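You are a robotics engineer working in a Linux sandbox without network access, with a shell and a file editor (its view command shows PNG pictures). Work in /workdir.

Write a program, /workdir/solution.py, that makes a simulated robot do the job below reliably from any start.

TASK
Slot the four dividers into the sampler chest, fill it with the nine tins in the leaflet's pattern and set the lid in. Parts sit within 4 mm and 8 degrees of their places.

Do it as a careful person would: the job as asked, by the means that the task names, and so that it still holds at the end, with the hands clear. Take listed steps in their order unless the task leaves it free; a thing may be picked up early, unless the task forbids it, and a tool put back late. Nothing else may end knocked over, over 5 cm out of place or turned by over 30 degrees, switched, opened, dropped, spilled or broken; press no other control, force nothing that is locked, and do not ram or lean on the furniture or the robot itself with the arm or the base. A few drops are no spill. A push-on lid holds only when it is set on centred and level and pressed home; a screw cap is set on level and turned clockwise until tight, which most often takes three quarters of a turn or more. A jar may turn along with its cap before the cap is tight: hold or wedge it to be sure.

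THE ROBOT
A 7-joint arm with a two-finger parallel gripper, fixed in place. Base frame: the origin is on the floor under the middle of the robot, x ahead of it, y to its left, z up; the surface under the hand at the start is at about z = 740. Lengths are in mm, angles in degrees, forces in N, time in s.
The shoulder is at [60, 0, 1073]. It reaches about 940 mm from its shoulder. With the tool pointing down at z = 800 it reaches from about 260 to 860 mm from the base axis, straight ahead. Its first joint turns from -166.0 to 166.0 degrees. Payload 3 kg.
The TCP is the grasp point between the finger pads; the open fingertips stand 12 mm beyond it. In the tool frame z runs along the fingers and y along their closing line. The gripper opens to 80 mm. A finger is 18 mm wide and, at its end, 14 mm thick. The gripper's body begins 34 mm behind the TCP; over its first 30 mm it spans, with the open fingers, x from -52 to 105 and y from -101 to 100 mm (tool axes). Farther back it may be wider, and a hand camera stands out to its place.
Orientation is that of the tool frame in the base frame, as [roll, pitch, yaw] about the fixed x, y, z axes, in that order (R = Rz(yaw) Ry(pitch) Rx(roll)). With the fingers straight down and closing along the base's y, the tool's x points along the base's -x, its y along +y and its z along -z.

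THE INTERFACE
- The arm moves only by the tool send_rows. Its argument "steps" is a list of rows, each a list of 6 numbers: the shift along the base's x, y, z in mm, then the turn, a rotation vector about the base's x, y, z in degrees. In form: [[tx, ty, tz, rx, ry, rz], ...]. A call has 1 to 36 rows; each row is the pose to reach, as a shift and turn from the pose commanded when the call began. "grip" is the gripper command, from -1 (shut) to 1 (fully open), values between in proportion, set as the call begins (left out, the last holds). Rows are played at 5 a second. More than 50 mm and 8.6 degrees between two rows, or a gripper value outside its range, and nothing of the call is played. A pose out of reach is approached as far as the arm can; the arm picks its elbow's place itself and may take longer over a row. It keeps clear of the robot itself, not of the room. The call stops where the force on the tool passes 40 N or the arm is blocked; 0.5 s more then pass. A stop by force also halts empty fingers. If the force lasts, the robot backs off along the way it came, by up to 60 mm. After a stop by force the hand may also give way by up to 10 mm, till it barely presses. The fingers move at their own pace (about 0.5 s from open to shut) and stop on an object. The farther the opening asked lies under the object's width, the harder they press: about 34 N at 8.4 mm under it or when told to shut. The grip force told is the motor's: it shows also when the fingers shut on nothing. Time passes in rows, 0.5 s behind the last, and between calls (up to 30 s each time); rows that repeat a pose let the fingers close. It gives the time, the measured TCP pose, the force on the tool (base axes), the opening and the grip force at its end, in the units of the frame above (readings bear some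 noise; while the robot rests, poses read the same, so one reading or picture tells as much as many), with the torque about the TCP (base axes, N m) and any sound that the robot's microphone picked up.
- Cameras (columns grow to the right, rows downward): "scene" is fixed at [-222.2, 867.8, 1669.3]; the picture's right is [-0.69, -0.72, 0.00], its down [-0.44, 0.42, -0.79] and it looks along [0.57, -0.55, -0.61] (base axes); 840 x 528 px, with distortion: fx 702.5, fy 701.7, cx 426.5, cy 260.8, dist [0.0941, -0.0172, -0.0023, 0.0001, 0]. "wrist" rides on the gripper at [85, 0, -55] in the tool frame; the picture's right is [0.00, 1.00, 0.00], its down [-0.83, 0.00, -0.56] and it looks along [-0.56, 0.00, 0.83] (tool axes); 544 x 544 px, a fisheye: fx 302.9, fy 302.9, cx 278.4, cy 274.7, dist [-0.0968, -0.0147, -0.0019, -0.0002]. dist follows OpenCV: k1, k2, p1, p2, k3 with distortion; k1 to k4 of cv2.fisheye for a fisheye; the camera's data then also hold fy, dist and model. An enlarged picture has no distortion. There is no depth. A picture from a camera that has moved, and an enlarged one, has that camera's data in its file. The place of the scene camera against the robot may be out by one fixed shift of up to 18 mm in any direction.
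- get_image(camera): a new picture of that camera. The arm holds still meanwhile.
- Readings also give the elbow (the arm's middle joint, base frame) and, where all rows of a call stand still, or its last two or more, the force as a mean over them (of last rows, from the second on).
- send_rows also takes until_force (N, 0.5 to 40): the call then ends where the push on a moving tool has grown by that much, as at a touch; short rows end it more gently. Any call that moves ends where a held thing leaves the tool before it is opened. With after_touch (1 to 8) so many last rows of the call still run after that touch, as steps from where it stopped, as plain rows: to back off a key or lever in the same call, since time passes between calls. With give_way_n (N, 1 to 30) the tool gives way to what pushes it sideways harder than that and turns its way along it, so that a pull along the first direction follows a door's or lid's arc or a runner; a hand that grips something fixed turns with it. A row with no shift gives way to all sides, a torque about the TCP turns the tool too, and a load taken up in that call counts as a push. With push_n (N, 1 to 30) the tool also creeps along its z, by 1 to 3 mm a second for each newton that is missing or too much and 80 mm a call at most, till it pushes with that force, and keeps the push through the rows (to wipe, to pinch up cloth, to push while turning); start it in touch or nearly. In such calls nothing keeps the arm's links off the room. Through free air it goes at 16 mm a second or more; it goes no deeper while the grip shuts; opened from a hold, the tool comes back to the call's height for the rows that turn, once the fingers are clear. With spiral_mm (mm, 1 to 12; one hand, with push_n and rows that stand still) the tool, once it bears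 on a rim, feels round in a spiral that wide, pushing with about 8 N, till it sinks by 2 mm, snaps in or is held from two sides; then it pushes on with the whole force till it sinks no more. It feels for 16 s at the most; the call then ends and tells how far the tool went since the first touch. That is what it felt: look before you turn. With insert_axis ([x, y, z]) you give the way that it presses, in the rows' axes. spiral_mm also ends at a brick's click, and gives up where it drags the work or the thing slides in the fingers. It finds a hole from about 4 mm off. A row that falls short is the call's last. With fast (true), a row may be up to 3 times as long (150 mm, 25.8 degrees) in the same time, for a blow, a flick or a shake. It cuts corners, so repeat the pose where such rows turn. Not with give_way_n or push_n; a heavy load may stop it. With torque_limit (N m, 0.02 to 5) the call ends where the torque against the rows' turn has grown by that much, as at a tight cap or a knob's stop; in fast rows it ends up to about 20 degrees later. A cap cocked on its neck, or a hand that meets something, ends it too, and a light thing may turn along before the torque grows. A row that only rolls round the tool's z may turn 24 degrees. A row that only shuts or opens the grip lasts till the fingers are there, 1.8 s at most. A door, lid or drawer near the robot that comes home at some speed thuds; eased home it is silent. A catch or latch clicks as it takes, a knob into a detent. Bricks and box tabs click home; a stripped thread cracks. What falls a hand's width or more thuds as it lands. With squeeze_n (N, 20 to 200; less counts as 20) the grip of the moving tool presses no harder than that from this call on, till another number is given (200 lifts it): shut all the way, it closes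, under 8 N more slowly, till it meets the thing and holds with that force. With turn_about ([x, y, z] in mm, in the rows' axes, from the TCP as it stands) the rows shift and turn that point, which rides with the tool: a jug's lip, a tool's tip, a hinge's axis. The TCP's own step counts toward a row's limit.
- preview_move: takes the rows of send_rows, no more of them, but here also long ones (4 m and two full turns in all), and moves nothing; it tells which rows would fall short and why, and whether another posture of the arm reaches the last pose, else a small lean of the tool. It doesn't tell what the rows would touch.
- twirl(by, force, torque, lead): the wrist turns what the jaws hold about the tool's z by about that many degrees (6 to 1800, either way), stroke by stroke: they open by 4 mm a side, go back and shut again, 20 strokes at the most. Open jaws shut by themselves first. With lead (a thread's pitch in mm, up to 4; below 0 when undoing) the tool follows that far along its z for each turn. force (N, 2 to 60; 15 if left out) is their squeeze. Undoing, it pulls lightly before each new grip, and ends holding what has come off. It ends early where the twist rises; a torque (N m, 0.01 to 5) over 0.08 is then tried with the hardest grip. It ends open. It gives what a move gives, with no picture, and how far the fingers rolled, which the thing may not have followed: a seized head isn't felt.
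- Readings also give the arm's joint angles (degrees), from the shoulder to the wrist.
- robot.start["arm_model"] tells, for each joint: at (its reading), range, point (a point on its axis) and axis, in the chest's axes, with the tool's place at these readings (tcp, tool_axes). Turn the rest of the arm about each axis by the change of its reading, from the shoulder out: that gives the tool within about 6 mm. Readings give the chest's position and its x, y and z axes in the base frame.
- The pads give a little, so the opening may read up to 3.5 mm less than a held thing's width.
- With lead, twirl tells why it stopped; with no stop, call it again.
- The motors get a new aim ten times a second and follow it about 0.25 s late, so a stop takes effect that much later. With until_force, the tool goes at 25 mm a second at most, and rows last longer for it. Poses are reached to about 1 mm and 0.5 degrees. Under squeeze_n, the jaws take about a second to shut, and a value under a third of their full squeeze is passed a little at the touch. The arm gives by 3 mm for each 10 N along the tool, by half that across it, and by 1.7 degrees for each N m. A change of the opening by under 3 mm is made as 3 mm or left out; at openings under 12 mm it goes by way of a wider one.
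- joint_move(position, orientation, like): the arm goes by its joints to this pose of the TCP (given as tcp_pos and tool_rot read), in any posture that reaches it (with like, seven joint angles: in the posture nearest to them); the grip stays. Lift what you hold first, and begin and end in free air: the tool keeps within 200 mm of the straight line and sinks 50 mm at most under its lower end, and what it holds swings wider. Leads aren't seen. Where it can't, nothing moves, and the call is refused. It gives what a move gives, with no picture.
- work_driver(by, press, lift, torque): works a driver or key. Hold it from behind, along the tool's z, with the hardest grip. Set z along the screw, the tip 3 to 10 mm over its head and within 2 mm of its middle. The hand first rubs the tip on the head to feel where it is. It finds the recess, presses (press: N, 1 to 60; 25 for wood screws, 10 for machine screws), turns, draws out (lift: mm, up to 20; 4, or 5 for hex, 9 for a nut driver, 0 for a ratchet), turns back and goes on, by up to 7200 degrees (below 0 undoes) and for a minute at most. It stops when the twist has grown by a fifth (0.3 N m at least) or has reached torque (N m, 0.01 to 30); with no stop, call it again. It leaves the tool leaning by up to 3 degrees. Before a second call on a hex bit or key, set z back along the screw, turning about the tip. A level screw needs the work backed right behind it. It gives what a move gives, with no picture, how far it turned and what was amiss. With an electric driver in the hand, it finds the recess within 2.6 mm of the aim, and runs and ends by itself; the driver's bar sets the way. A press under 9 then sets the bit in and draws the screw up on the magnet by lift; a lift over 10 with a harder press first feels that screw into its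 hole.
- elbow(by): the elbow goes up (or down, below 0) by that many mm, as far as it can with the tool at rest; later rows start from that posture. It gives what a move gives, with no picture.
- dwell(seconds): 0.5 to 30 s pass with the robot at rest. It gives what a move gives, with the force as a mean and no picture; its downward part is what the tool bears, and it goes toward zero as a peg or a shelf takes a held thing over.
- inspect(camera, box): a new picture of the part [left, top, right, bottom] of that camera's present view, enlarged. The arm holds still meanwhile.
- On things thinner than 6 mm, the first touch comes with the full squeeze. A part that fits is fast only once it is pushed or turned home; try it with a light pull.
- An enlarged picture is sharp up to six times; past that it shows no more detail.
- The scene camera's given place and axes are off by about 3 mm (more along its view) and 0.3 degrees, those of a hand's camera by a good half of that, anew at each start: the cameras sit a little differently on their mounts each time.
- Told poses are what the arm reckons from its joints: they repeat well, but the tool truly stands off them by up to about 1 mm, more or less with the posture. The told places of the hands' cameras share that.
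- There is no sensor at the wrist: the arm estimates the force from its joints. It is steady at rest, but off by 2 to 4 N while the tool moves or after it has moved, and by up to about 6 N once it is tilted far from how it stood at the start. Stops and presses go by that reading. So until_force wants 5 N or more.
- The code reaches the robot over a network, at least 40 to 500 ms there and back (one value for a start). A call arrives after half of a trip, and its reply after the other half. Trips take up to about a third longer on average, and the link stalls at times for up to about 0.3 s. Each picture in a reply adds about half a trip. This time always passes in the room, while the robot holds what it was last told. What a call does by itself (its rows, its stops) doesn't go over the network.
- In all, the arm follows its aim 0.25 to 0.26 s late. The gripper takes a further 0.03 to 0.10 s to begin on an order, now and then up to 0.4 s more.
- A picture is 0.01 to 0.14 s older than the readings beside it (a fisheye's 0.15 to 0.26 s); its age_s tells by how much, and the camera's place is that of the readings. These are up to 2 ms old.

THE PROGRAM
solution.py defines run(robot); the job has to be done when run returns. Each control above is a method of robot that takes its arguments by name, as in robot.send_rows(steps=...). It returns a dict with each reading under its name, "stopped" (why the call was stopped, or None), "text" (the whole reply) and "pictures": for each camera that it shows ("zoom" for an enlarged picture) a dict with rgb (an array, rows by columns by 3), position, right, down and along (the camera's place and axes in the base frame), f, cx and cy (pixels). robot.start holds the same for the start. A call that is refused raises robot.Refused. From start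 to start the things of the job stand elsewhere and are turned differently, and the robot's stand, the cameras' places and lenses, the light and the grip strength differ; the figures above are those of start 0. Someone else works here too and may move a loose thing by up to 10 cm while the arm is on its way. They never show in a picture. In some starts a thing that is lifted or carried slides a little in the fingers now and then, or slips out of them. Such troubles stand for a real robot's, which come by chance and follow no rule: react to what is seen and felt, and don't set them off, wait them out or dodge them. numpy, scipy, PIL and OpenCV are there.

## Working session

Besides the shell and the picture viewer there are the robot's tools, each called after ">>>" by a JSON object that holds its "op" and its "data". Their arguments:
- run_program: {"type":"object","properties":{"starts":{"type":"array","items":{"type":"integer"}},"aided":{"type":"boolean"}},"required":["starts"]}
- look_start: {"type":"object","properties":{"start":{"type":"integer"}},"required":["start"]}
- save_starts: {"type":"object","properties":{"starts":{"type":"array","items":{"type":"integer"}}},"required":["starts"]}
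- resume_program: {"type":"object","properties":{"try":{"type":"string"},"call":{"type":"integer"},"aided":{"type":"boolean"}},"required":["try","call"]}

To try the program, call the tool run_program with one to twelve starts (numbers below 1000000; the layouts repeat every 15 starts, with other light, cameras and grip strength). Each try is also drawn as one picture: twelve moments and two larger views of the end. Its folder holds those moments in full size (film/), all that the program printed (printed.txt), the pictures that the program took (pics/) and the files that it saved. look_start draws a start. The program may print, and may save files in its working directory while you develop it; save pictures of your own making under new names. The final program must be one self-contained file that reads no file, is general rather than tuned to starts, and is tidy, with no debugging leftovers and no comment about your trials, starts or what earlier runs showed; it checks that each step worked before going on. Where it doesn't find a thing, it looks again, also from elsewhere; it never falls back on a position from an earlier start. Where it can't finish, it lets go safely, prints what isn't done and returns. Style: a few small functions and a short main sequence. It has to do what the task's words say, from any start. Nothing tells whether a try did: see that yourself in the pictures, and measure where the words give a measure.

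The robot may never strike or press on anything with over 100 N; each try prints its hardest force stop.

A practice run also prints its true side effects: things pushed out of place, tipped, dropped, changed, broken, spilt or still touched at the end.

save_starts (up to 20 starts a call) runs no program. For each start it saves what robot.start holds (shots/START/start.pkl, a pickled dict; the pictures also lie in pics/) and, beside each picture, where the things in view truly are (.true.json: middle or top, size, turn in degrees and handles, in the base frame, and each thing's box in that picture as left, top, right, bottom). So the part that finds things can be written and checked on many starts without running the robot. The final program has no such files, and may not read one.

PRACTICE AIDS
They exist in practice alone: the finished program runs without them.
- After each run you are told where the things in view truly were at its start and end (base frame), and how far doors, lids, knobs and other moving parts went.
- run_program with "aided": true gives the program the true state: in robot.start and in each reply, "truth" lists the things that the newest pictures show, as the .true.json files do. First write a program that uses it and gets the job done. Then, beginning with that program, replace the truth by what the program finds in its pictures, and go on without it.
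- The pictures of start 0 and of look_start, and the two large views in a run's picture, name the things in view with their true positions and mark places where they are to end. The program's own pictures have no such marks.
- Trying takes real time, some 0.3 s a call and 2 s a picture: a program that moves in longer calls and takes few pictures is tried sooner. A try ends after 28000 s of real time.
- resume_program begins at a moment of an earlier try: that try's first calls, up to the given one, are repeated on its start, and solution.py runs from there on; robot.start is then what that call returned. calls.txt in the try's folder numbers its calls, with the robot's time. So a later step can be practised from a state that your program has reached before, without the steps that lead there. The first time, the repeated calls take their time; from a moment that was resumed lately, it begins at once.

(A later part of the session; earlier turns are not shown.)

View /tmp/a.png

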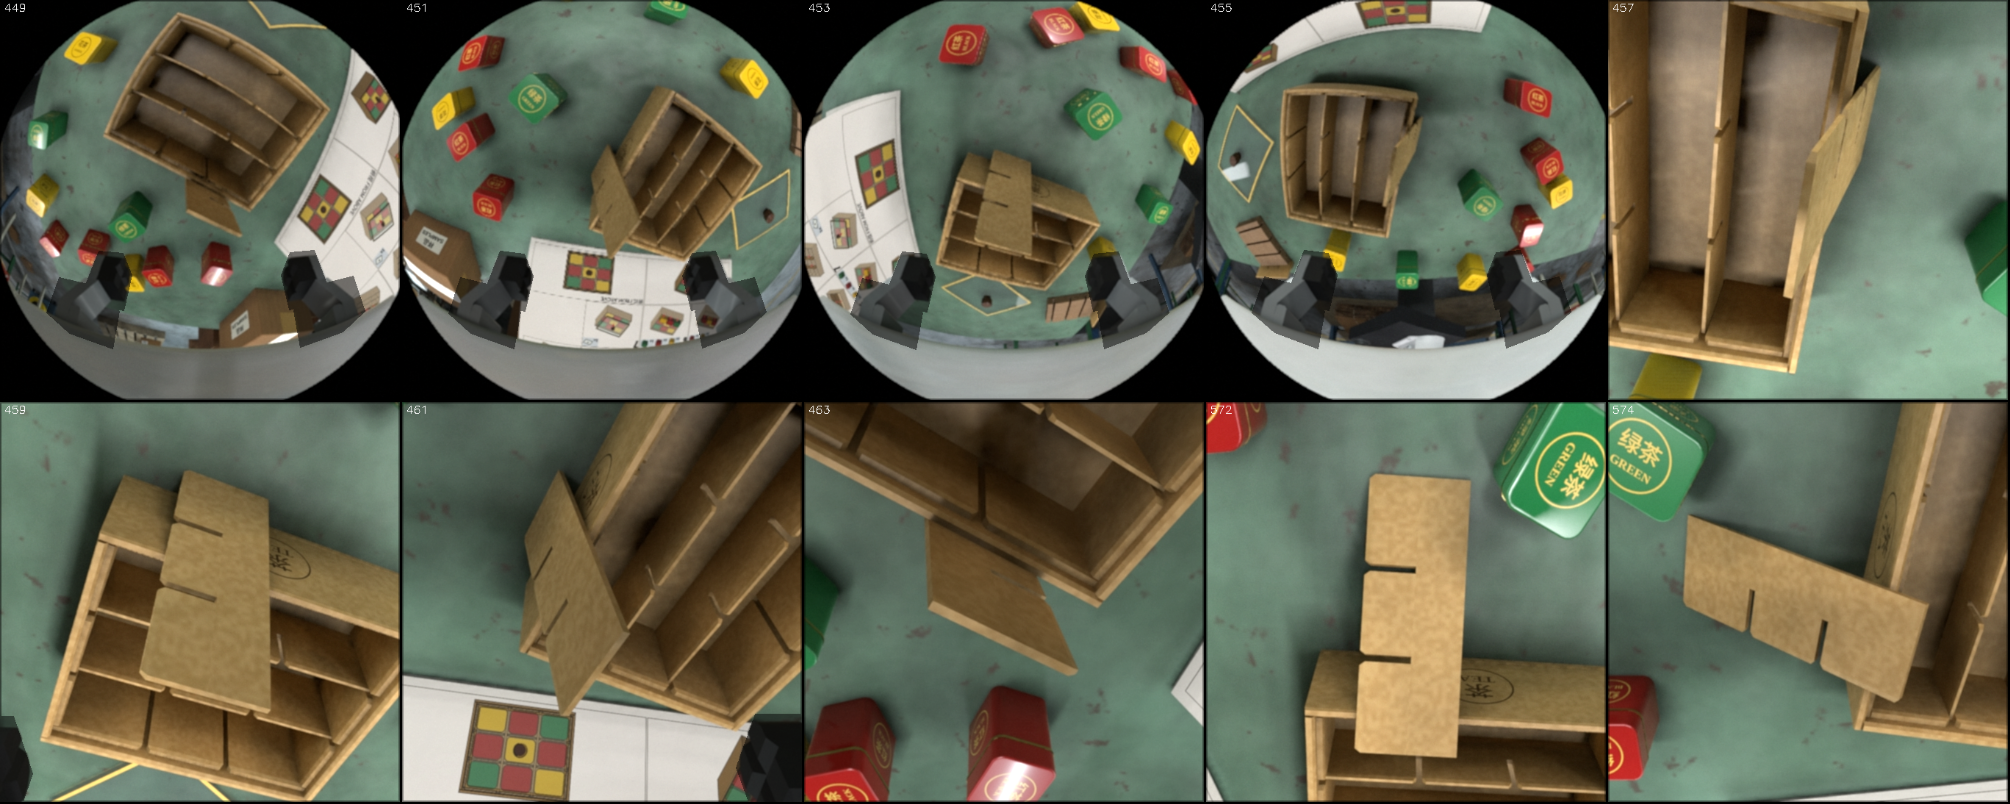

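```bash
cd /workdir; wc -l src/*; cat src/a_geometry.py src/b_vision.py
```

```text
  138 src/a_geometry.py
  280 src/b_vision.py
  158 src/c_arm.py
  286 src/d_bench.py
  399 src/e_steps.py
 1261 total
"""Assembles the tea sampler chest: four dividers, nine tins in the leaflet's pattern, the lid.

Poses are 4x4 matrices in the base frame (mm, degrees). A part's frame lies in the middle of its
foot, x along its length and z up. The hand's frame lies at the TCP, with z back along the
fingers, y along their closing line and x pointing away from the hand camera.
Shapes are arrays of boxes, each given by its lowest and its highest corner.
"""
import itertools
from dataclasses import dataclass, field

import cv2
import numpy as np
from scipy import fft, ndimage, spatial
from scipy.spatial.transform import Rotation

TABLE = 740.0
SHOULDER = np.array([60.0, 0.0, 1073.0])

CHEST = (184.3, 154.3, 72.0)
CHEST_WALL, CHEST_FLOOR, CHEST_LEDGE = 5.0, 5.0, 66.0
CELL_PITCH = (56.5, 46.5)
TIN = (50.0, 40.0, 58.0)
LONG, SHORT = (173.0, 3.0, 52.0), (143.0, 3.0, 52.0)
RACK, RACK_FLOOR = (120.0, 150.0, 22.0), 8.0
LID, KNOB = (173.0, 143.0, 4.0), (25.0, 25.0, 30.0)
SHEET, SHEET_LEAN = (423.0, 303.0), 30.0

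CHANCE = np.random.default_rng(0)


class Mishap(Exception):
    """A step did not go as planned; the text says what was seen or felt."""


# ---------------------------------------------------------------- poses and shapes

def pose(x=0.0, y=0.0, z=0.0, yaw=0.0, pitch=0.0, roll=0.0):
    T = np.eye(4)
    T[:3, :3] = Rotation.from_euler("ZXY", [yaw, roll, pitch], degrees=True).as_matrix()
    T[:3, 3] = x, y, z
    return T


def pivoted(turns, pivots, places):
    """Many poses: each has its turn and brings its pivot point to its place."""
    poses = np.tile(np.eye(4), (len(turns), 1, 1))
    poses[:, :3, :3], poses[:, :3, 3] = turns.as_matrix(), places - turns.apply(pivots)
    return poses


def apply(T, points):
    return np.asarray(points, float) @ T[:3, :3].T + T[:3, 3]


def between(A, B):
    """Pose B as seen from pose A."""
    return np.linalg.inv(A) @ B


def shifted(T, x=0.0, y=0.0, z=0.0):
    return T + np.outer((x, y, z, 0), (0, 0, 0, 1))


def blend(A, B, share):
    """The pose this share of the straight way from A to B."""
    D = between(A, B)
    D[:3, :3] = Rotation.from_rotvec(Rotation.from_matrix(D[:3, :3]).as_rotvec() * share).as_matrix()
    D[:3, 3] *= share
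    return A @ D


def apart(A, B):
    """Distance and angle between two poses."""
    D = between(A, B)
    return np.linalg.norm(D[:3, 3]), np.degrees(Rotation.from_matrix(D[:3, :3]).magnitude())


def near(A, B, distance, angle):
    return bool(np.all(np.less(apart(A, B), (distance, angle))))


def heading(T):
    return Rotation.from_matrix(T[:3, :3]).as_euler("ZXY", degrees=True)[0]


def upright(T):
    return T[2, 2] > 0.997


def bearing(point):
    return np.degrees(np.arctan2(point[1] - SHOULDER[1], point[0] - SHOULDER[0]))


def radial(distance, direction, z):
    """A pose at this distance and bearing from the arm's first joint, facing outward."""
    return pose(*SHOULDER[:2], z, direction) @ pose(distance)


def lattice(xs, ys, zs):
    return np.stack(np.meshgrid(xs, ys, zs, indexing="ij"), -1).reshape(-1, 3).astype(float)


def spread(low, high, step):
    """Points that fill a box, at most a step apart."""
    return lattice(*(np.linspace(a, b, int(np.ceil((b - a) / step)) + 1) for a, b in zip(low, high)))


def extent(size, margin=0.0):
    """The box of a part in its own frame."""
    x, y = size[0] / 2 + margin, size[1] / 2 + margin
    return np.array([(-x, -y, 0), (x, y, size[2])])


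def gaps(T, shape, points):
    """How far each point lies outside a shape that stands at T."""
    local = T[:3, :3].T @ (np.reshape(points, (-1, 3)) - T[:3, 3]).T
    outside = local - np.clip(local, shape[:, 0, :, None], shape[:, 1, :, None])
    return np.sqrt((outside ** 2).sum(1).min(0))


def lowest(T, shape):
    return T[2, 3] + (shape * T[2, :3]).min(1).sum(1).min()


def above(T, shape, height):
    """T moved up or down until the shape's lowest corner is at this height."""
    return shifted(T, z=height - lowest(T, shape))


def upper_side(T, shape):
    """Points on those faces of a shape that look upward."""
    points = apply(T, np.concatenate([spread(*box, 9) for box in shape]))
    return points[gaps(T, shape, points + [0, 0, 1]) > 0.3]


def clearance(T, shape, obstacles):
    """Least distance from a shape to the obstacle points and to the table."""
    return gaps(T, shape, obstacles).min(initial=lowest(T, shape) - TABLE)
# ---------------------------------------------------------------- pictures

CAMERA, CAMERA_TILT, FAR = pose(-85, 0, 55), 34.2, 9999


class View:
    """A picture of the hand camera.

    mount corrects the camera's told seat on the hand; depth tells how far each pixel sees freely.
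    """

    def __init__(self, picture, hand, mount):
        self.lens, self.mount, self.seat = picture, mount, hand @ CAMERA
        axes = np.array([picture["right"], picture["down"], picture["along"]]).T
        told = pose(*picture["position"])
        told[:3, :3] = Rotation.from_matrix(axes).as_matrix()
        self.optics = between(self.seat, told)
        self.tones = np.log(picture["rgb"].astype(np.float32) + 8)
        self.depth = np.zeros(self.tones.shape[:2], np.float32)
        self.depth[2:-2, 2:-2] = FAR

    def pixels(self, points):
        q = apply(np.linalg.inv(self.seat @ self.mount @ self.optics), points)
        xy = q[..., :2] / np.maximum(q[..., 2:], 1e-3)
        if self.lens.get("model") == "fisheye":
            r = np.sqrt(xy[..., :1] ** 2 + xy[..., 1:] ** 2 + 1e-12)
            angle = np.arctan(r)
            xy = xy * angle * np.polyval([*self.lens["dist"][::-1], 1], angle ** 2) / r
        return np.clip(xy * self.lens["f"] + [self.lens["cx"] - 0.5, self.lens["cy"] - 0.5], -FAR, FAR)

    def hide(self, points):
        """Marks what lies behind the hull of these points as out of sight."""
        cv2.fillConvexPoly(self.depth, cv2.convexHull(np.int32(self.pixels(points))), 0)

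    def cells(self, points):
        column, row = np.moveaxis(np.int32(self.pixels(points)).clip(0, len(self.depth) - 1), -1, 0)
        return row, column

    def distances(self, points):
        """For each pixel, the distance to a solid given as close-set points."""
        points, distances = points[self.sees(points)], np.full_like(self.depth, FAR)
        np.minimum.at(distances, self.cells(points), np.linalg.norm(points - self.seat[:3, 3], axis=1))
        return ndimage.minimum_filter(distances, int(self.lens["f"] / 100) * 2 + 1)

    def sees(self, points):
        """Which points lie in the picture, inside the lens circle and behind nothing known."""
        local = apply(np.linalg.inv(self.seat @ pose(pitch=-CAMERA_TILT)), points)
        x, y, z = np.moveaxis(local, -1, 0)
        unhidden = np.linalg.norm(local, axis=-1) < self.depth[self.cells(points)]
        return unhidden & (np.hypot(x, y) < -1.7 * z) & (x < -0.85 * z)

    def shows(self, model):
        """Which samples of an edge model are in sight and turned to the camera."""
        sight = self.seat[:3, 3] - model[..., POINT, :]
        front, beyond = ((model[..., face, :] * sight).sum(-1) for face in (FACE, BEYOND))
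        return (front > 0.25 * np.linalg.norm(sight, axis=-1)) & (beyond <= 0) & self.sees(model[..., POINT, :])

    def sample(self, points, image=None):
        """Logarithmic RGB, or an image of the same size, at a two-dimensional array of points."""
        image, uv = self.tones if image is None else image, np.float32(self.pixels(points))
        return cv2.remap(image, uv, None, cv2.INTER_LINEAR, borderMode=cv2.BORDER_REPLICATE)


def raster(T, half_x, half_y, step):
    """A grid of points in the plane of T."""
    x, y = np.meshgrid(np.arange(-half_x, half_x, step), np.arange(-half_y, half_y, step))
    return apply(T, np.stack([x, y, 0 * x], -1))


def table_tone(views):
    """The table's colour, which all other colours are judged against."""
    tones = np.concatenate([view.tones[60:340:3, 100:440:3].reshape(-1, 3) for view in views])
    greenness = tones[:, 1] - (tones[:, 0] + tones[:, 2]) / 2
    return np.median(tones[greenness > np.percentile(greenness, 70)], axis=0)


def has_colour(tones, table, colour):
    red, green, blue = np.moveaxis(tones - table, -1, 0)
    warm, cool = red - green, blue - green
    return {"red": (warm > 0.62) & (cool > 0.25 - 0.65 * warm),
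            "yellow": (warm > 0.15) & (warm < 0.65) & (cool < -0.7),
            "green": (warm < -0.12) & (cool < -0.1),
            "brown": (warm > 0.3) & (cool < 0.02),
            "wood": (warm > 0.2) & (warm < 0.6) & (cool < -0.12) & (cool > -0.65),
            "gold": (warm > 0.15) & (warm < 0.6) & (cool < -0.15) & (green > 0.1),
            "table": (np.abs(warm) < 0.1) & (np.abs(cool) < 0.1),
            "white": (green > 0.3) & (warm > 0.08) & (cool > -0.05)}[colour]


def columns(views, points, colour, heights):
    """Over a raster: the share of views in which the column of these heights has the colour."""
    table, votes, count = table_tone(views), 0, 0
    for view in views:
        layers = [points + [0, 0, height] for height in heights]
        hits = np.mean([has_colour(view.sample(layer), table, colour) for layer in layers], 0)
        seen = view.sees(layers[0]) & view.sees(layers[-1])
        votes, count = votes + seen * (hits > 0.7), count + seen
    return votes / np.maximum(count, 1)


# ---------------------------------------------------------------- edge models
# A model is an array of edge samples, each of five vectors: its point, the way across the edge,
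# the normal of its face, that of the face beyond the edge (which has to be out of sight; zero for
# print), and the tint that falls off across the edge (zero where any change of colour counts).

POINT, ACROSS, FACE, BEYOND, TINT = range(5)
WOOD, PLY, GOLD = (1, 0, 0), (1.5, 0, -1), (1, 0.3, -0.6)
PAINT_TINT = {"red": (1, -1, 0), "green": (-1, 1, 0), "yellow": (1, 0, -1)}
PRINT_TINT = {"red": (0, 1, 0), "green": (1, 0, 0), "yellow": (-0.7, -0.7, 0)}


def moved(T, model):
    """The model at a pose, or at each of many poses."""
    placed = np.broadcast_to(model, T.shape[:-2] + model.shape).copy()
    placed[..., :TINT, :] = np.einsum("...ij,skj->...ski", T[..., :3, :3], model[:, :TINT], optimize=True)
    placed[..., POINT, :] += T[..., None, :3, 3]
    return placed


def edge_pair(length, width, tint, step=3.0, rim=False):
    """Two edges along x, a width apart; the tint lies between them, or outside if width < 0."""
    return np.array([[(x, side * width / 2, 0), (0, side, 0), (0, 0, 1), (0, side * rim, 0), tint]
                     for side in (-1, 1) for x in np.linspace(-length / 2, length / 2, int(length / step) + 2)])


def outline(length, width, z, tint, step=3.0, rim=False):
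    sides = edge_pair(max(abs(length) - 10, 1), width, tint, step, rim)
    ends = edge_pair(max(abs(width) - 10, 1), length, tint, step, rim)
    return np.r_[moved(pose(z=z), sides), moved(pose(z=z, yaw=90), ends)]


def ring(radius, tint):
    dash = edge_pair(0, 0.95, tint)[::2]
    return np.concatenate([moved(pose(yaw=turn) @ pose(y=radius), dash) for turn in np.arange(0, 360, 7.5)])


def side_face(size, quarter):
    """The frame in the middle of a box's side: x along it, y up and z out of it."""
    return pose(yaw=90 * quarter) @ pose(0, -size[1 - quarter % 2] / 2, size[2] / 2, roll=90)


def tin_outline(colour):
    size, paint = (48.4, 38.4, TIN[2]), PAINT_TINT[colour]
    end = outline(*size[:2], 0, paint, 1.5, rim=True)
    sides = [moved(side_face(size, quarter), outline(size[quarter % 2] - 1.5, size[2] - 1, 0, paint, 1.5, rim=True))
             for quarter in range(4)]
    return np.concatenate([moved(pose(z=size[2]), end), moved(pose(roll=180), end)] + sides)


def tin_marks(colour):
    """The rings printed on a tin's top and wide sides, and the seam of its cap."""
    ink, sides = PRINT_TINT[colour], [side_face(TIN, quarter) @ pose(z=-0.3) for quarter in range(4)]
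    return np.concatenate([moved(pose(z=TIN[2]), ring(14.72, ink))]
                          + [moved(side @ pose(y=-6.8), ring(14.1, ink)) for side in sides[::2]]
                          + [moved(side @ pose(y=14), edge_pair(26, 1.3, ink, 1)) for side in sides])


def divider_outline(size):
    side = outline(size[0], size[2], 0, PLY, rim=True)
    return np.concatenate([moved(side_face(size, quarter), side) for quarter in (0, 2)])


def divider_marks(size, notch_x, notch_y):
    """A divider's four narrow faces, and the notches in its sides."""
    top = np.r_[outline(*size, WOOD), moved(pose(z=size[2], yaw=90), edge_pair(1, size[0], WOOD, 0.3))]
    foot, end = (edge_pair(length - 10, size[1], PLY, rim=True) for length in size[::2])
    notch = moved(pose(yaw=90), edge_pair(18, -3.6, WOOD, 1))
    return np.concatenate([top, moved(pose(roll=180), foot)]
                          + [moved(side_face(size, quarter) @ pose(yaw=90), end) for quarter in (1, 3)]
                          + [moved(side_face(size, quarter) @ pose(x, notch_y), notch)
                             for quarter in (0, 2) for x in (-notch_x, notch_x)])


CHEST_RIM = outline(*CHEST, WOOD, rim=True)
CHEST_BAND = np.r_[CHEST_RIM, outline(10 - CHEST[0], 10 - CHEST[1], CHEST[2], WOOD)]
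RACK_RIM = outline(*RACK, (1, -1, 0), rim=True)
LID_FRAME = np.r_[outline(170.3, 140.3, LID[2], GOLD), outline(-160.6, -130.6, LID[2], GOLD)]
SHEET_FACE = pose(roll=90 - SHEET_LEAN) @ pose(y=SHEET[1] / 2)
SHEET_BORDER = moved(SHEET_FACE, outline(*SHEET, 0, (0.4, 0.2, 0.4), step=6))


# ---------------------------------------------------------------- matching and fitting

def slope_field(views, points, tint):
    """Direction of the tint's fall over a raster as complex numbers, averaged over the views."""
    total, count = 0, 1e-3
    for view in views:
        tone = cv2.GaussianBlur(view.sample(points) @ np.float32(tint), (0, 0), 0.8)
        dy, dx = np.gradient(-tone)
        seen = ndimage.binary_erosion(view.sees(points), iterations=2)
        total = total + seen * (dx + 1j * dy) / (np.hypot(dx, dy) + 0.03)
        count = count + seen
    return total / np.maximum(count, 1)


def match(views, model, T, half_x, half_y, step, yaws=(0,)):
    """Searches the plane of T for a flat model; gives the best pose and its score (0 to 1)."""
    size = np.linalg.norm(model[:, POINT, :2], axis=1).max() + 2 * step
    points = raster(T @ pose(z=model[0, POINT, 2]), half_x + size, half_y + size, step)
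    shape = [fft.next_fast_len(n) for n in points.shape[:2]]
    tints, kinds = np.unique(model[:, TINT], axis=0, return_inverse=True)
    fields = fft.fft2(np.complex64([slope_field(views, points, tint) for tint in tints]), shape)
    rim, best = int(size / step), (-1.0, T)
    for yaw in yaws:
        turned = moved(pose(yaw=yaw), model)
        cells = np.round(turned[:, POINT, 1::-1] / step).astype(int)
        kernels = np.zeros_like(fields)
        np.add.at(kernels, (kinds.ravel(), *cells.T), turned[:, ACROSS] @ [1, 1j, 0])
        scores = fft.ifft2((fields * fft.fft2(kernels).conj()).sum(0)).real / len(model)
        scores = scores[rim:points.shape[0] - rim, rim:points.shape[1] - rim]
        row, column = np.unravel_index(scores.argmax(), scores.shape)
        if scores[row, column] > best[0]:
            x, y = apply(np.linalg.inv(T), points[row + rim, column + rim])[:2]
            best = float(scores[row, column]), T @ pose(x, y, 0, yaw)
    return best[1], best[0]


def fall(change, tints):
    """How much of a change of colour is a fall of the tints."""
    return np.where(tints.any(-1), -(change * tints).sum(-1), np.linalg.norm(change, axis=-1))


def find_edges(view, model, reach):
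    """Looks across each edge sample; gives the offsets and strengths of the edges there."""
    offsets = np.linspace(-reach, reach, 41)
    points = model[:, None, POINT] + offsets[:, None] * model[:, None, ACROSS]
    pixel = np.linalg.norm(np.diff(view.pixels(points[:, 19:21]), axis=1), axis=-1)
    blur = np.clip(0.9 / (np.median(pixel) + 1e-9), 1, 5)
    change = ndimage.gaussian_filter1d(view.sample(points), blur, 1, order=1, mode="nearest")
    slopes = fall(change, model[:, None, TINT])
    peak = (slopes * (1 - 0.3 * (offsets / reach) ** 2)).argmax(1).clip(1, 39)
    before, at, after = (slopes[np.arange(len(model)), peak + k] for k in (-1, 0, 1))
    fine = np.clip((after - before) / (4 * at - 2 * before - 2 * after + 1e-9), -1, 1)
    return offsets[peak] + fine * reach / 20, np.where((peak > 1) & (peak < 39), at * blur * 2.5, 0)


def edge_errors(view, model, T, reach):
    """Finds the model's edges; gives a function of the pose that tells how far off they lie."""
    placed = moved(T, model)
    shown = view.shows(placed)
    offset, strength = find_edges(view, placed, reach)
    found = shown & (strength > 0.04)
    across, along = placed[found, ACROSS], np.cross(placed[found, ACROSS], placed[found, FACE])
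    point = placed[found, POINT] + offset[found, None] * across
    uv = view.pixels(point)
    normal = (view.pixels(point + 0.1 * along) - uv) @ [[0, 1], [-1, 0]]
    normal /= np.abs(((view.pixels(point + 0.1 * across) - uv) * normal).sum(1))[:, None] * 10 + 1e-9
    return lambda P: ((view.pixels(apply(P, model[found, POINT])) - uv) * normal).sum(1), shown.sum()


def fit(views, model, T, give, reaches, about=None, mount_give=(0,) * 6):
    """Fits a pose to the edges in the views; gives it and the share of the edges that agree.

    give is how far each of the six pose numbers may plausibly be off, in the frame about.
    With mount_give the camera's seat on the hand is fitted as well.
    """
    about = T if about is None else about
    local, mount = between(about, T), views[0].mount
    scale = np.r_[give, mount_give]

    def posed(x):
        for view in views:
            view.mount = mount @ pose(*(x * scale)[6:])
        return about @ pose(*(x * scale)[:6]) @ local

    x, free = np.zeros(12), np.eye(12)[scale > 0]
    for reach in reaches:
        measures, shown = zip(*(edge_errors(view, model, posed(x), reach) for view in views))

        def errors(x):
            P = posed(x)
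            return np.concatenate([measure(P) for measure in measures]) / reach

        for _ in range(4):
            error = errors(x)
            slopes = np.array([errors(x + 0.01 * step) - error for step in free]) / 0.01
            weighted = slopes / (1 + (5 * error) ** 2)
            x -= np.linalg.solve(weighted @ slopes.T + np.eye(len(free)), weighted @ error + free @ x) @ free
    agreeing = (np.abs(errors(x)) < 1 / 3).sum()
    return posed(x), agreeing / max(sum(shown), 40)
```

```bash
cd /workdir; cat src/c_arm.py
```

```text
# ---------------------------------------------------------------- the hand's shape and reach

UPPER_ARM, FOREARM, TWISTS = 326.6, 392.8, (-95, 185)
BODY_BOXES = np.array([[(-34, -101, 34), (52, 101, 130)],
                       [(-105, -25, 34), (-34, 25, 100)],
                       [(-70, -70, 130), (70, 70, 300)]])


def finger_boxes(gap, stroke=0):
    """The fingers at an opening, with the room that each sweeps as it opens by a stroke."""
    y = gap / 2
    one = np.array([[(-9, y, -12), (9, y + stroke + 14, 11)], [(-11, y + 3, 11), (11, y + stroke + 30, 34)]])
    return np.concatenate([one, np.sort(one * [1, -1, 1], axis=1)])


def polar(T):
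    """Distance, bearing and height of the TCP; twist, lean and roll of the hand."""
    yaw, roll, pitch = Rotation.from_matrix(T[:3, :3]).as_euler("ZXY", degrees=True)
    direction = bearing(T[:3, 3])
    twist = (yaw - direction + 135) % 360 - 135
    return np.array([np.hypot(*(T[:2, 3] - SHOULDER[:2])), direction, T[2, 3], twist, pitch, roll])


def strain(T):
    """How hard a pose of the hand is for the arm: 0 when easy, over 1 when out of reach."""
    inward = (SHOULDER - T[:3, 3]) @ T[:3, :2]
    wrist = apply(T, (*88 * inward / np.hypot(*inward), 207)) - SHOULDER
    stretch, outward = np.linalg.norm(wrist), wrist[:2] / np.hypot(*wrist[:2])
    spanned = np.clip((stretch ** 2 + FOREARM ** 2 - UPPER_ARM ** 2) / (2 * stretch * FOREARM), -1, 1)
    slope = np.arccos(spanned) - np.arcsin(wrist[2] / stretch) + 0.21
    x, y = np.r_[np.cos(slope) * outward, -np.sin(slope)] @ T[:3, :2]
    bend = np.r_[np.sin(slope) * outward, np.cos(slope)] @ T[:3, 2]
    twist = (135 - np.degrees(np.arctan2(y, x))) % 360 - 135
    return max(0, (stretch - 680) / 32, (360 - stretch) / 80, (abs(twist - 45) - 125) / 27, (0.3 - bend) / 0.18)


def sweep(A, B, bulge):
    """Rows from A to B round the arm's first joint, bulging inward and upward by so much."""
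    a, b = polar(A), polar(B)

    def rows(count):
        shares = np.linspace(0, 1, count + 1)[:, None]
        way = a + shares * (b - a) + np.sin(np.pi * shares) * [-bulge[0], 0, bulge[1], 0, 0, 0]
        return [radial(*p[:3]) @ pose(0, 0, 0, *p[3:]) for p in way]

    steps = [np.divide(apart(P, Q), (36, 7.5)).max() for P, Q in itertools.pairwise(rows(12))]
    return rows(int(max(steps) * 12) + 1)[1:]


# ---------------------------------------------------------------- the arm

class Arm:
    """Moves the hand and takes its pictures; load is the part held, hold the hand's pose on it."""

    def __init__(self, robot):
        self.robot, self.mount, self.load, self.hold = robot, np.eye(4), None, None
        self.note(robot.start)
        self.aim = self.hand
        self.finder = View(robot.start["pictures"]["wrist"], self.hand, self.mount)

    def note(self, reply):
        tool = Rotation.from_euler("xyz", [reply["tool_rot"]], degrees=True)
        self.hand = pivoted(tool, np.zeros(3), reply["tcp_pos"])[0] @ pose(pitch=180)
        self.gap = reply["finger_gap"]

    def play(self, poses, **options):
        """Goes through the poses; tells whether it came to the last one."""
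        for first in range(0, len(poses), 36):
            batch, gap = poses[first:first + 36], self.gap
            turns = Rotation.from_matrix([P[:3, :3] @ self.aim[:3, :3].T for P in batch])
            rows = np.c_[[P[:3, 3] - self.aim[:3, 3] for P in batch], turns.as_rotvec(degrees=True)]
            reply = self.robot.send_rows(steps=rows.tolist(), **options)
            self.note(reply)
            arrived = not reply["stopped"] and near(self.hand, batch[-1], 4, 3)
            steady = arrived and near(self.hand, batch[-1], 1.3, 0.7)
            self.aim = blend(batch[-1], self.hand, 0.2) if steady else self.hand
            if self.load and (self.gap < max(gap / 2, 1) or "left the tool" in str(reply["stopped"])):
                self.unload()
                raise Mishap("it left the fingers")
            if not arrived:
                return False
        return True

    def slide(self, T, step=15.0, **options):
        """Goes straight to T; tells whether it got there."""
        count = int(np.divide(apart(self.aim, T), (step, 5)).max()) + 1
        return self.play([blend(self.aim, T, (k + 1) / count) for k in range(count)], **options)

    def feel(self, T, step=4.0):
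        """Goes slowly toward T and stops at a touch; gives how far over T it ends."""
        self.slide(T, step, until_force=10)
        return self.hand[2, 3] - T[2, 3]

    def probe(self):
        """Feels round in a small spiral for the opening under the load, and pushes it in."""
        self.play([self.aim] * 2, push_n=10, spiral_mm=4, insert_axis=[0, 0, -1])
        self.slide(shifted(self.aim, z=3))

    def grip(self, gap):
        self.play([self.aim], grip=min(gap / 40 - 1, 1))

    def shape(self):
        return np.r_[finger_boxes(self.gap), BODY_BOXES]

    def held(self):
        """The pose of the load."""
        return self.hand @ np.linalg.inv(self.hold)

    def unload(self):
        self.load.pose, self.load = self.held(), None

    def over(self, T, height):
        """T moved up or down until the hand and its load just clear this height."""
        depth = lowest(T, self.shape())
        if self.load:
            depth = min(depth, lowest(T @ np.linalg.inv(self.hold), self.load.kind.shape))
        return shifted(T, z=height - depth)

    def room(self, T, obstacles):
        """Clearance of the hand and its load with the hand at T."""
        room = clearance(T, self.shape(), obstacles)
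        if self.load:
            room = min(room, clearance(T @ np.linalg.inv(self.hold), self.load.kind.shape, obstacles))
        return room

    def travel(self, T, obstacles, **options):
        """Goes to T through free air by the least detour that keeps its distance."""
        wanted = min(self.room(self.aim, obstacles), self.room(T, obstacles), 18) - 3
        for bulge in sorted(itertools.product((0, 40, 90, 150, 230), (0, 25, 70, 150)), key=sum):
            way = sweep(self.aim, T, bulge)
            if all(strain(P) < 1.1 and self.room(P, obstacles) >= wanted for P in way[:-1]):
                if self.play(way + [T], **options):
                    return
                break
        self.untangle()
        raise Mishap("the arm has no free way")

    def untangle(self):
        """Rises, and goes by the joints to a plain posture high over the table."""
        self.slide(self.over(self.aim, TABLE + 330))
        direction = bearing(self.hand[:3, 3])
        self.note(self.robot.joint_move(position=radial(480, direction, TABLE + 400)[:3, 3].tolist(),
                                        orientation=[180, 0, direction - 180], like=[direction, 0, 0, 110, 0, 70, 0]))
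        self.aim = self.hand

    def look(self, points=None):
        """A new picture, enlarged on the points where they fill little of it."""
        self.finder.seat = self.hand @ CAMERA
        uv = self.finder.pixels(points).clip(0, 543) if points is not None else None
        if uv is not None and 8 < np.ptp(uv, axis=0).min() and np.ptp(uv, axis=0).max() < 340:
            box = np.int32([uv.min(0), uv.max(0)]).ravel().tolist()
            picture = self.robot.inspect(camera="wrist", box=box)["pictures"]["zoom"]
        else:
            picture = self.robot.get_image(camera="wrist")["pictures"]["wrist"]
        view = View(picture, self.hand, self.mount)
        for box in finger_boxes(self.gap):
            view.hide(apply(self.hand, spread(*box, 50)))
        return view
```

```bash
cd /workdir; cat src/d_bench.py
```

```text
# ---------------------------------------------------------------- the parts

CUBE = Rotation.create_group("O")
LEANS = (0, 12, -12, 22, -22, 30, -30, 38, -38, 45, -45)
DEPTHS = (20, 12, 4.5)


@dataclass(eq=False)
class Hold:
    """A way to hold a part: a spot on one of its faces, and the hand's pose on that spot."""
    spot: np.ndarray
    hand: np.ndarray
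    width: float
    cost: float


@dataclass(eq=False)
class Kind:
    name: str
    colour: str
    shape: np.ndarray
    outline: np.ndarray
    marks: np.ndarray
    holds: list

    def __post_init__(self):
        self.model, self.height = np.r_[self.outline, self.marks], self.shape[:, 1, 2].max()
        self.top, self.middle = self.model[self.model[:, FACE, 2] > 0.9], np.array([0, 0, self.height / 2])


@dataclass(eq=False)
class Part:
    """A loose part. It is lost while its pose is a guess; shunned are the grips that failed on it."""
    kind: Kind
    pose: np.ndarray
    lost: bool = False
    shunned: list = field(default_factory=list)

    def __post_init__(self):
        self.origin = self.pose


def holds_at(spots, shape):
    """All holds at these spots (frame, width between the pads, cost), the soundest first."""
    points, holds = np.concatenate([spread(*box, 6) for box in shape]), []
    for lean, depth in itertools.product(LEANS, DEPTHS):
        hand = above(pose(pitch=lean), finger_boxes(0), -depth)
        flaw = max(lean / 30, -lean / 15) + (DEPTHS[0] - depth) / 4
        holds += [Hold(spot, hand, width, cost + flaw) for spot, width, cost in spots
                  if gaps(spot @ hand, BODY_BOXES, points).min() > 3]
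    return sorted(holds, key=lambda hold: hold.cost)


def box_holds(size):
    """The holds on all faces of a box that fit between the fingers."""
    spots = []
    for turn in pivoted(CUBE, np.zeros(3), (0, 0, size[2] / 2)):
        length, width, height = size @ np.abs(turn[:3, :3])
        for shift in (0, -0.326, 0.326, -0.44, 0.44) if width < 70 else ():
            spots.append((turn @ pose(shift * length, 0, height / 2), width, 16 * shift ** 2 + 1 - turn[2, 2]))
    return holds_at(spots, extent(size)[None])


LONG_DIVIDER, SHORT_DIVIDER = DIVIDERS = [
    Kind(name, "wood", extent(size)[None], divider_outline(size), divider_marks(size, *notch), box_holds(size))
    for name, size, notch in (("long divider", LONG, (28.25, 13)), ("short divider", SHORT, (23.25, -13)))]
TIN_HOLDS = box_holds(TIN)
TINS = {colour: Kind(f"{colour} tin", colour, extent(TIN)[None], tin_outline(colour), tin_marks(colour), TIN_HOLDS)
        for colour in PAINT_TINT}
LID_SHAPE = np.array([extent(LID), extent(KNOB)])
COVER = Kind("lid", "gold", LID_SHAPE, LID_FRAME, LID_FRAME[:0],
             holds_at([(pose(z=KNOB[2], yaw=turn), KNOB[0], 0) for turn in range(0, 360, 30)], LID_SHAPE))

CELLS = [(column, row) for row in (1, 0, -1) for column in (-1, 0, 1)]
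RACK_SLOTS = [(kind, pose(0, y, RACK_FLOOR))
              for kind, y in ((LONG_DIVIDER, 60), (LONG_DIVIDER, 20), (SHORT_DIVIDER, -20), (SHORT_DIVIDER, -60))]
CHEST_SHAPE = np.array([extent((*CHEST[:2], CHEST_FLOOR))] + [
    np.sort(apply(side_face(CHEST, quarter), [(-x, -y, -CHEST_WALL), (x, y, 0)]), axis=0)
    for quarter in range(4) for x, y in [(CHEST[quarter % 2] / 2, CHEST[2] / 2)]])


# ---------------------------------------------------------------- finding things from above

def find_flat(views, model, area, what, turn=180):
    T, score = match(views, model, area, 330, 600, 2, range(0, turn, 3))
    if score < 0.3:
        raise Mishap(f"the {what} is not to be seen")
    return fit(views, model, T, (5, 5, 0, 3, 0, 0), (5, 3))[0]


def find_leaflet(views, area):
    """The pose of the leaflet's foot: the spot where a white sheet best fills its outline."""
    table = table_tone(views)
    inside = lattice(np.linspace(-195, 195, 6), np.linspace(-135, 135, 4), [0])
    beside = lattice((-230, 230), (-135, -45, 45), [0])
    front = lattice(np.linspace(-195, 195, 6), [-20], [0])
    probes = np.r_[apply(SHEET_FACE, np.r_[inside, beside]), front]
    weights = np.r_[np.ones(len(inside)), -1.5 * np.ones(len(beside) + len(front))]
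    spots = raster(area @ pose(200), 300, 400, 20).reshape(-1, 1, 3)
    best = (-np.inf, None)
    for yaw in heading(area) - 90 + np.arange(-60, 61, 6):
        points = spots + apply(pose(yaw=yaw), probes)
        scores = sum((view.sees(points) & has_colour(view.sample(points), table, "white")) @ weights
                     for view in views)
        if scores.max() > best[0]:
            best = scores.max(), pose(*spots[scores.argmax(), 0], yaw)
    T, share = fit(views, SHEET_BORDER, best[1], (15, 15, 0, 5, 0, 0), (25, 12, 6))
    if share < 0.3:
        raise Mishap("the leaflet is not to be seen")
    return T


def read_pattern(views, leaflet):
    """The colour of each cell in the leaflet's plan of the chest from above."""
    inks = {"green": (0.1, -0.1), "red": (0.58, 0.0), "yellow": (0.35, -0.4)}
    patches = np.array([(101 + 26 * column, -105 + 21.5 * row, 0) for column, row in CELLS])
    points = apply(leaflet @ SHEET_FACE, patches[:, None] + lattice((-8, 8), (-6, 0, 6), [0]))
    tones = [view.sample(points) for view in views if view.sees(points).all()]
    if not tones:
        raise Mishap("the leaflet's plan is hidden")
    tones = np.median(np.concatenate(tones, 1), 1) - table_tone(views)
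    return [min(inks, key=lambda ink: np.hypot(*(np.subtract(inks[ink], (r - g, b - g)))))
            for r, g, b in tones]


def find_tins(views, area, kind, count):
    """The clearest tins of a kind that stand on the table."""
    points, found = raster(area, 380, 620, 3), []
    votes = ndimage.gaussian_filter(columns(views, points, kind.colour, (12, 25, 38, 50)), 3)
    peaks, last = ndimage.label((votes == ndimage.maximum_filter(votes, 25)) & (votes > 0.25))
    for peak in range(1, last + 1):
        T, score = match(views, kind.top, pose(*points[peaks == peak][0]), 26, 26, 1, range(0, 180, 6))
        if score > 0.17:
            found.append((score, Part(kind, T)))
    if len(found) < count:
        raise Mishap(f"a {kind.name} is not to be seen")
    return [part for _, part in sorted(found, key=lambda entry: -entry[0])[:count]]


def find_tall_things(views, area, known):
    """Points on the carton: brown columns that stand clear of the known things."""
    points = raster(area, 500, 700, 12)
    tall = ndimage.binary_opening(columns(views, points, "brown", (30, 60, 90, 120)) > 0.7, np.ones((3, 3)))
    for T, radius in known:
        tall &= np.linalg.norm(points - T[:3, 3], axis=-1) > radius
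    return points[tall] + [0, 0, 135]


def find_table(views, area):
    """Points of the table top within easy reach and well away from its edges."""
    points = raster(area, 300, 450, 10)
    bare = ndimage.minimum_filter(ndimage.median_filter(columns(views, points, "table", [0]), 3), 7) > 0.4
    edges = spatial.ConvexHull(points[bare, :2]).equations
    inland = (points[..., :2] @ edges[:, :2].T + edges[:, 2]).max(-1) < -50
    distance = np.linalg.norm(points[..., :2] - SHOULDER[:2], axis=-1)
    return points[inland & (distance > 440) & (distance < 720)]


class Bench:
    """What is known of the table: the chest, the loose parts and what else is in the way."""

    def __init__(self, views, area):
        chest = find_flat(views, CHEST_BAND, area, "chest")
        self.chest = chest if chest[:3, 1] @ area[:3, 0] > 0 else chest @ pose(yaw=180)
        leaflet = find_leaflet(views, area)
        self.pattern, self.placed = read_pattern(views, leaflet), []
        dividers = np.concatenate([moved(T, kind.top) for kind, T in RACK_SLOTS])
        self.rack = find_flat(views, dividers, area, "rack", 360)
        self.parts = [Part(kind, self.rack @ T) for kind, T in RACK_SLOTS]
        self.parts.append(Part(COVER, find_flat(views, LID_FRAME, area, "lid")))
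        for colour, kind in TINS.items():
            self.parts += find_tins(views, area, kind, self.pattern.count(colour))
        sheet = apply(leaflet @ SHEET_FACE, spread((-215, -150, 0), (215, 155, 0), 15))
        known = [(self.chest, 170), (self.rack, 160)] + [(part.pose, 60) for part in self.parts]
        self.fixtures = np.r_[sheet, find_tall_things(views, area, known)]
        self.bare = find_table(views, area)

    def refresh(self, views):
        """Measures anew those of the known things that the views show well."""
        def refit(model, T):
            found, share = fit(views, model, T, (3, 3, 0, 2, 0, 0), (6, 3))
            return found if share > 0.5 else T

        self.chest, self.rack = refit(CHEST_RIM, self.chest), refit(RACK_RIM, self.rack)
        for part in self.parts:
            part.pose = part.pose if part.lost else refit(part.kind.top, part.pose)

    def solids(self, but=None):
        """Pose, shape and colour of the chest, the rack and all parts but one."""
        return ([(self.chest, CHEST_SHAPE, "wood"), (self.rack, extent(RACK)[None], "brown")]
                + [(self.chest @ seat, kind.shape, kind.colour) for kind, seat in self.placed]
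                + [(part.pose, part.kind.shape, part.kind.colour)
                   for part in self.parts if part is not but and not part.lost])

    def obstacles(self, but=None):
        return np.concatenate([upper_side(T, shape) for T, shape, _ in self.solids(but)] + [self.fixtures])

    def free_spots(self, part):
        """The roomiest spots of the table, well apart."""
        room, spots = spatial.KDTree(self.obstacles(but=part)[:, :2]).query(self.bare[:, :2])[0], []
        while len(spots) < 3 and room.max(initial=0) > 45:
            spots.append(pose(*self.bare[room.argmax()]))
            room[np.linalg.norm(self.bare - spots[-1][:3, 3], axis=1) < 100] = 0
        return spots


# ---------------------------------------------------------------- finding a part that lies anyhow

class Search:
    """Looks for a part in any pose: it has to cover what shows its colour and is nothing known."""

    def __init__(self, views, kind, bench, table=None):
        self.views, self.kind, self.probes = views, kind, CHANCE.choice(kind.outline, 120)
        self.probes[:, POINT] -= CHANCE.uniform(1, 4 if kind is COVER else 18, (120, 1)) * self.probes[:, ACROSS]
        self.evidence, self.table = [], table_tone(views) if table is None else table
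        self.fixtures = spatial.KDTree(bench.fixtures[:, :2])
        clouds = [(apply(T, spread(*box, 3)), colour)
                  for T, shape, colour in bench.solids() for box in shape if colour != "gold"]
        alike = [cloud for cloud, colour in clouds if colour == kind.colour.replace("gold", "wood")]
        for view in views:
            unknown = view.distances(np.concatenate(alike + [np.zeros((0, 3))])) == FAR
            coloured = ndimage.grey_closing(has_colour(view.tones, self.table, kind.colour), int(view.lens["f"] / 60))
            self.evidence.append(cv2.GaussianBlur(np.float32(np.where(coloured, unknown, -0.7)), (0, 0), 1))
            view.depth = np.minimum(view.depth, view.distances(np.concatenate([cloud for cloud, _ in clouds])) + 10)

    def support(self, points):
        """What each view says for or against the part being at these points."""
        return np.array([view.sees(points) * view.sample(points, evidence)
                         for view, evidence in zip(self.views, self.evidence)])

    def likeness(self, poses):
        probes = moved(poses, self.probes)
        sights = np.array([view.seat[:3, 3] - probes[..., POINT, :] for view in self.views])
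        facing = (sights * probes[..., FACE, :]).sum(-1) / np.linalg.norm(sights, axis=-1)
        return (np.maximum(facing, 0) * self.support(probes[..., POINT, :])).sum(0).mean(1)

    def on_table(self, poses):
        depths = (self.kind.shape[0] * poses[:, None, 2, :3]).min(1).sum(1)
        poses[:, 2, 3] = np.maximum(poses[:, 2, 3], TABLE - 1 - depths)
        return poses

    def climb(self, poses, step, keep):
        """Improves the best of the poses by random nudges; gives them, the best first."""
        poses = poses[np.argsort(-self.likeness(poses))[:keep]]
        scores, levers = self.likeness(poses), np.linalg.norm(self.kind.shape[0, 1] * (1 - np.eye(3)), axis=1)
        for _ in range(30):
            nudges = CHANCE.normal(size=(keep, 6)) * step * CHANCE.choice([0, 0.4, 1.5], (keep, 6))
            pivots = CHANCE.choice(self.probes[:, POINT], keep)
            turns = Rotation.from_rotvec(nudges[:, 3:] / levers)
            tried = self.on_table(poses @ pivoted(turns, pivots, pivots + nudges[:, :3]))
            gains = np.maximum(self.likeness(tried) - scores, 0)
            poses[gains > 0], scores = tried[gains > 0], scores + gains
        return poses[np.argsort(-scores)]

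    def guesses(self, point, radius, count=10000):
        """The likeliest poses round a point that differ from each other."""
        layers = (raster(pose(*point[:2], TABLE + z), radius, radius, 4) for z in range(2, 130, 4))
        spots = np.concatenate([layer[self.support(layer).sum(0) > 1.4] for layer in layers])
        spots, guesses = spots[self.fixtures.query(spots[:, :2])[0] > 15], []
        if len(spots):
            tilts = Rotation.from_rotvec(CHANCE.normal(size=(count, 3)) * CHANCE.choice([0, 0.4], (count, 1)))
            yaws = Rotation.from_euler("z", CHANCE.uniform(0, 2 * np.pi, (count, 1)))
            turns = tilts * yaws * CUBE[CHANCE.integers(len(CUBE), size=count)]
            poses = self.on_table(pivoted(turns, CHANCE.choice(self.probes[:, POINT], count), CHANCE.choice(spots, count)))
            for step, keep in ((10, 500), (5, 200), (2.5, 100)):
                poses = self.climb(poses, step, keep)
            while len(poses) and len(guesses) < 4:
                guesses.append(poses[0])
                middles = poses[:, :3, :3] @ self.kind.middle + poses[:, :3, 3]
                poses = poses[np.linalg.norm(middles - middles[0], axis=1) > 5]
        return guesses

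    def best_of(self, guesses):
        """Fits each guess to the edges; gives the best pose, its share of edges and its likeness."""
        poses, shares = map(np.array, zip(*(
            fit(self.views, self.kind.model, T, (3, 3, 3, 4, 4, 4), (6, 3), about=T @ pose(*self.kind.middle))
            for T in guesses)))
        likeness = self.likeness(poses)
        best = np.argmax(shares + 0.6 * likeness / max(likeness.max(), 0.2) - 0.1 * (poses[:, 2, 2] < -0.9))
        return poses[best], shares[best], likeness[best]

    def result(self, guesses):
        """The best of the guesses, turned over in whichever way shows the part's marks."""
        T, size = self.best_of(guesses)[0], np.ptp(self.kind.shape[0], axis=0)
        flips = pivoted(CUBE, self.kind.middle, self.kind.middle)
        return self.best_of(T @ flips[np.abs(size @ np.abs(flips[:, :3, :3]) - size).max(1) < 20])
```

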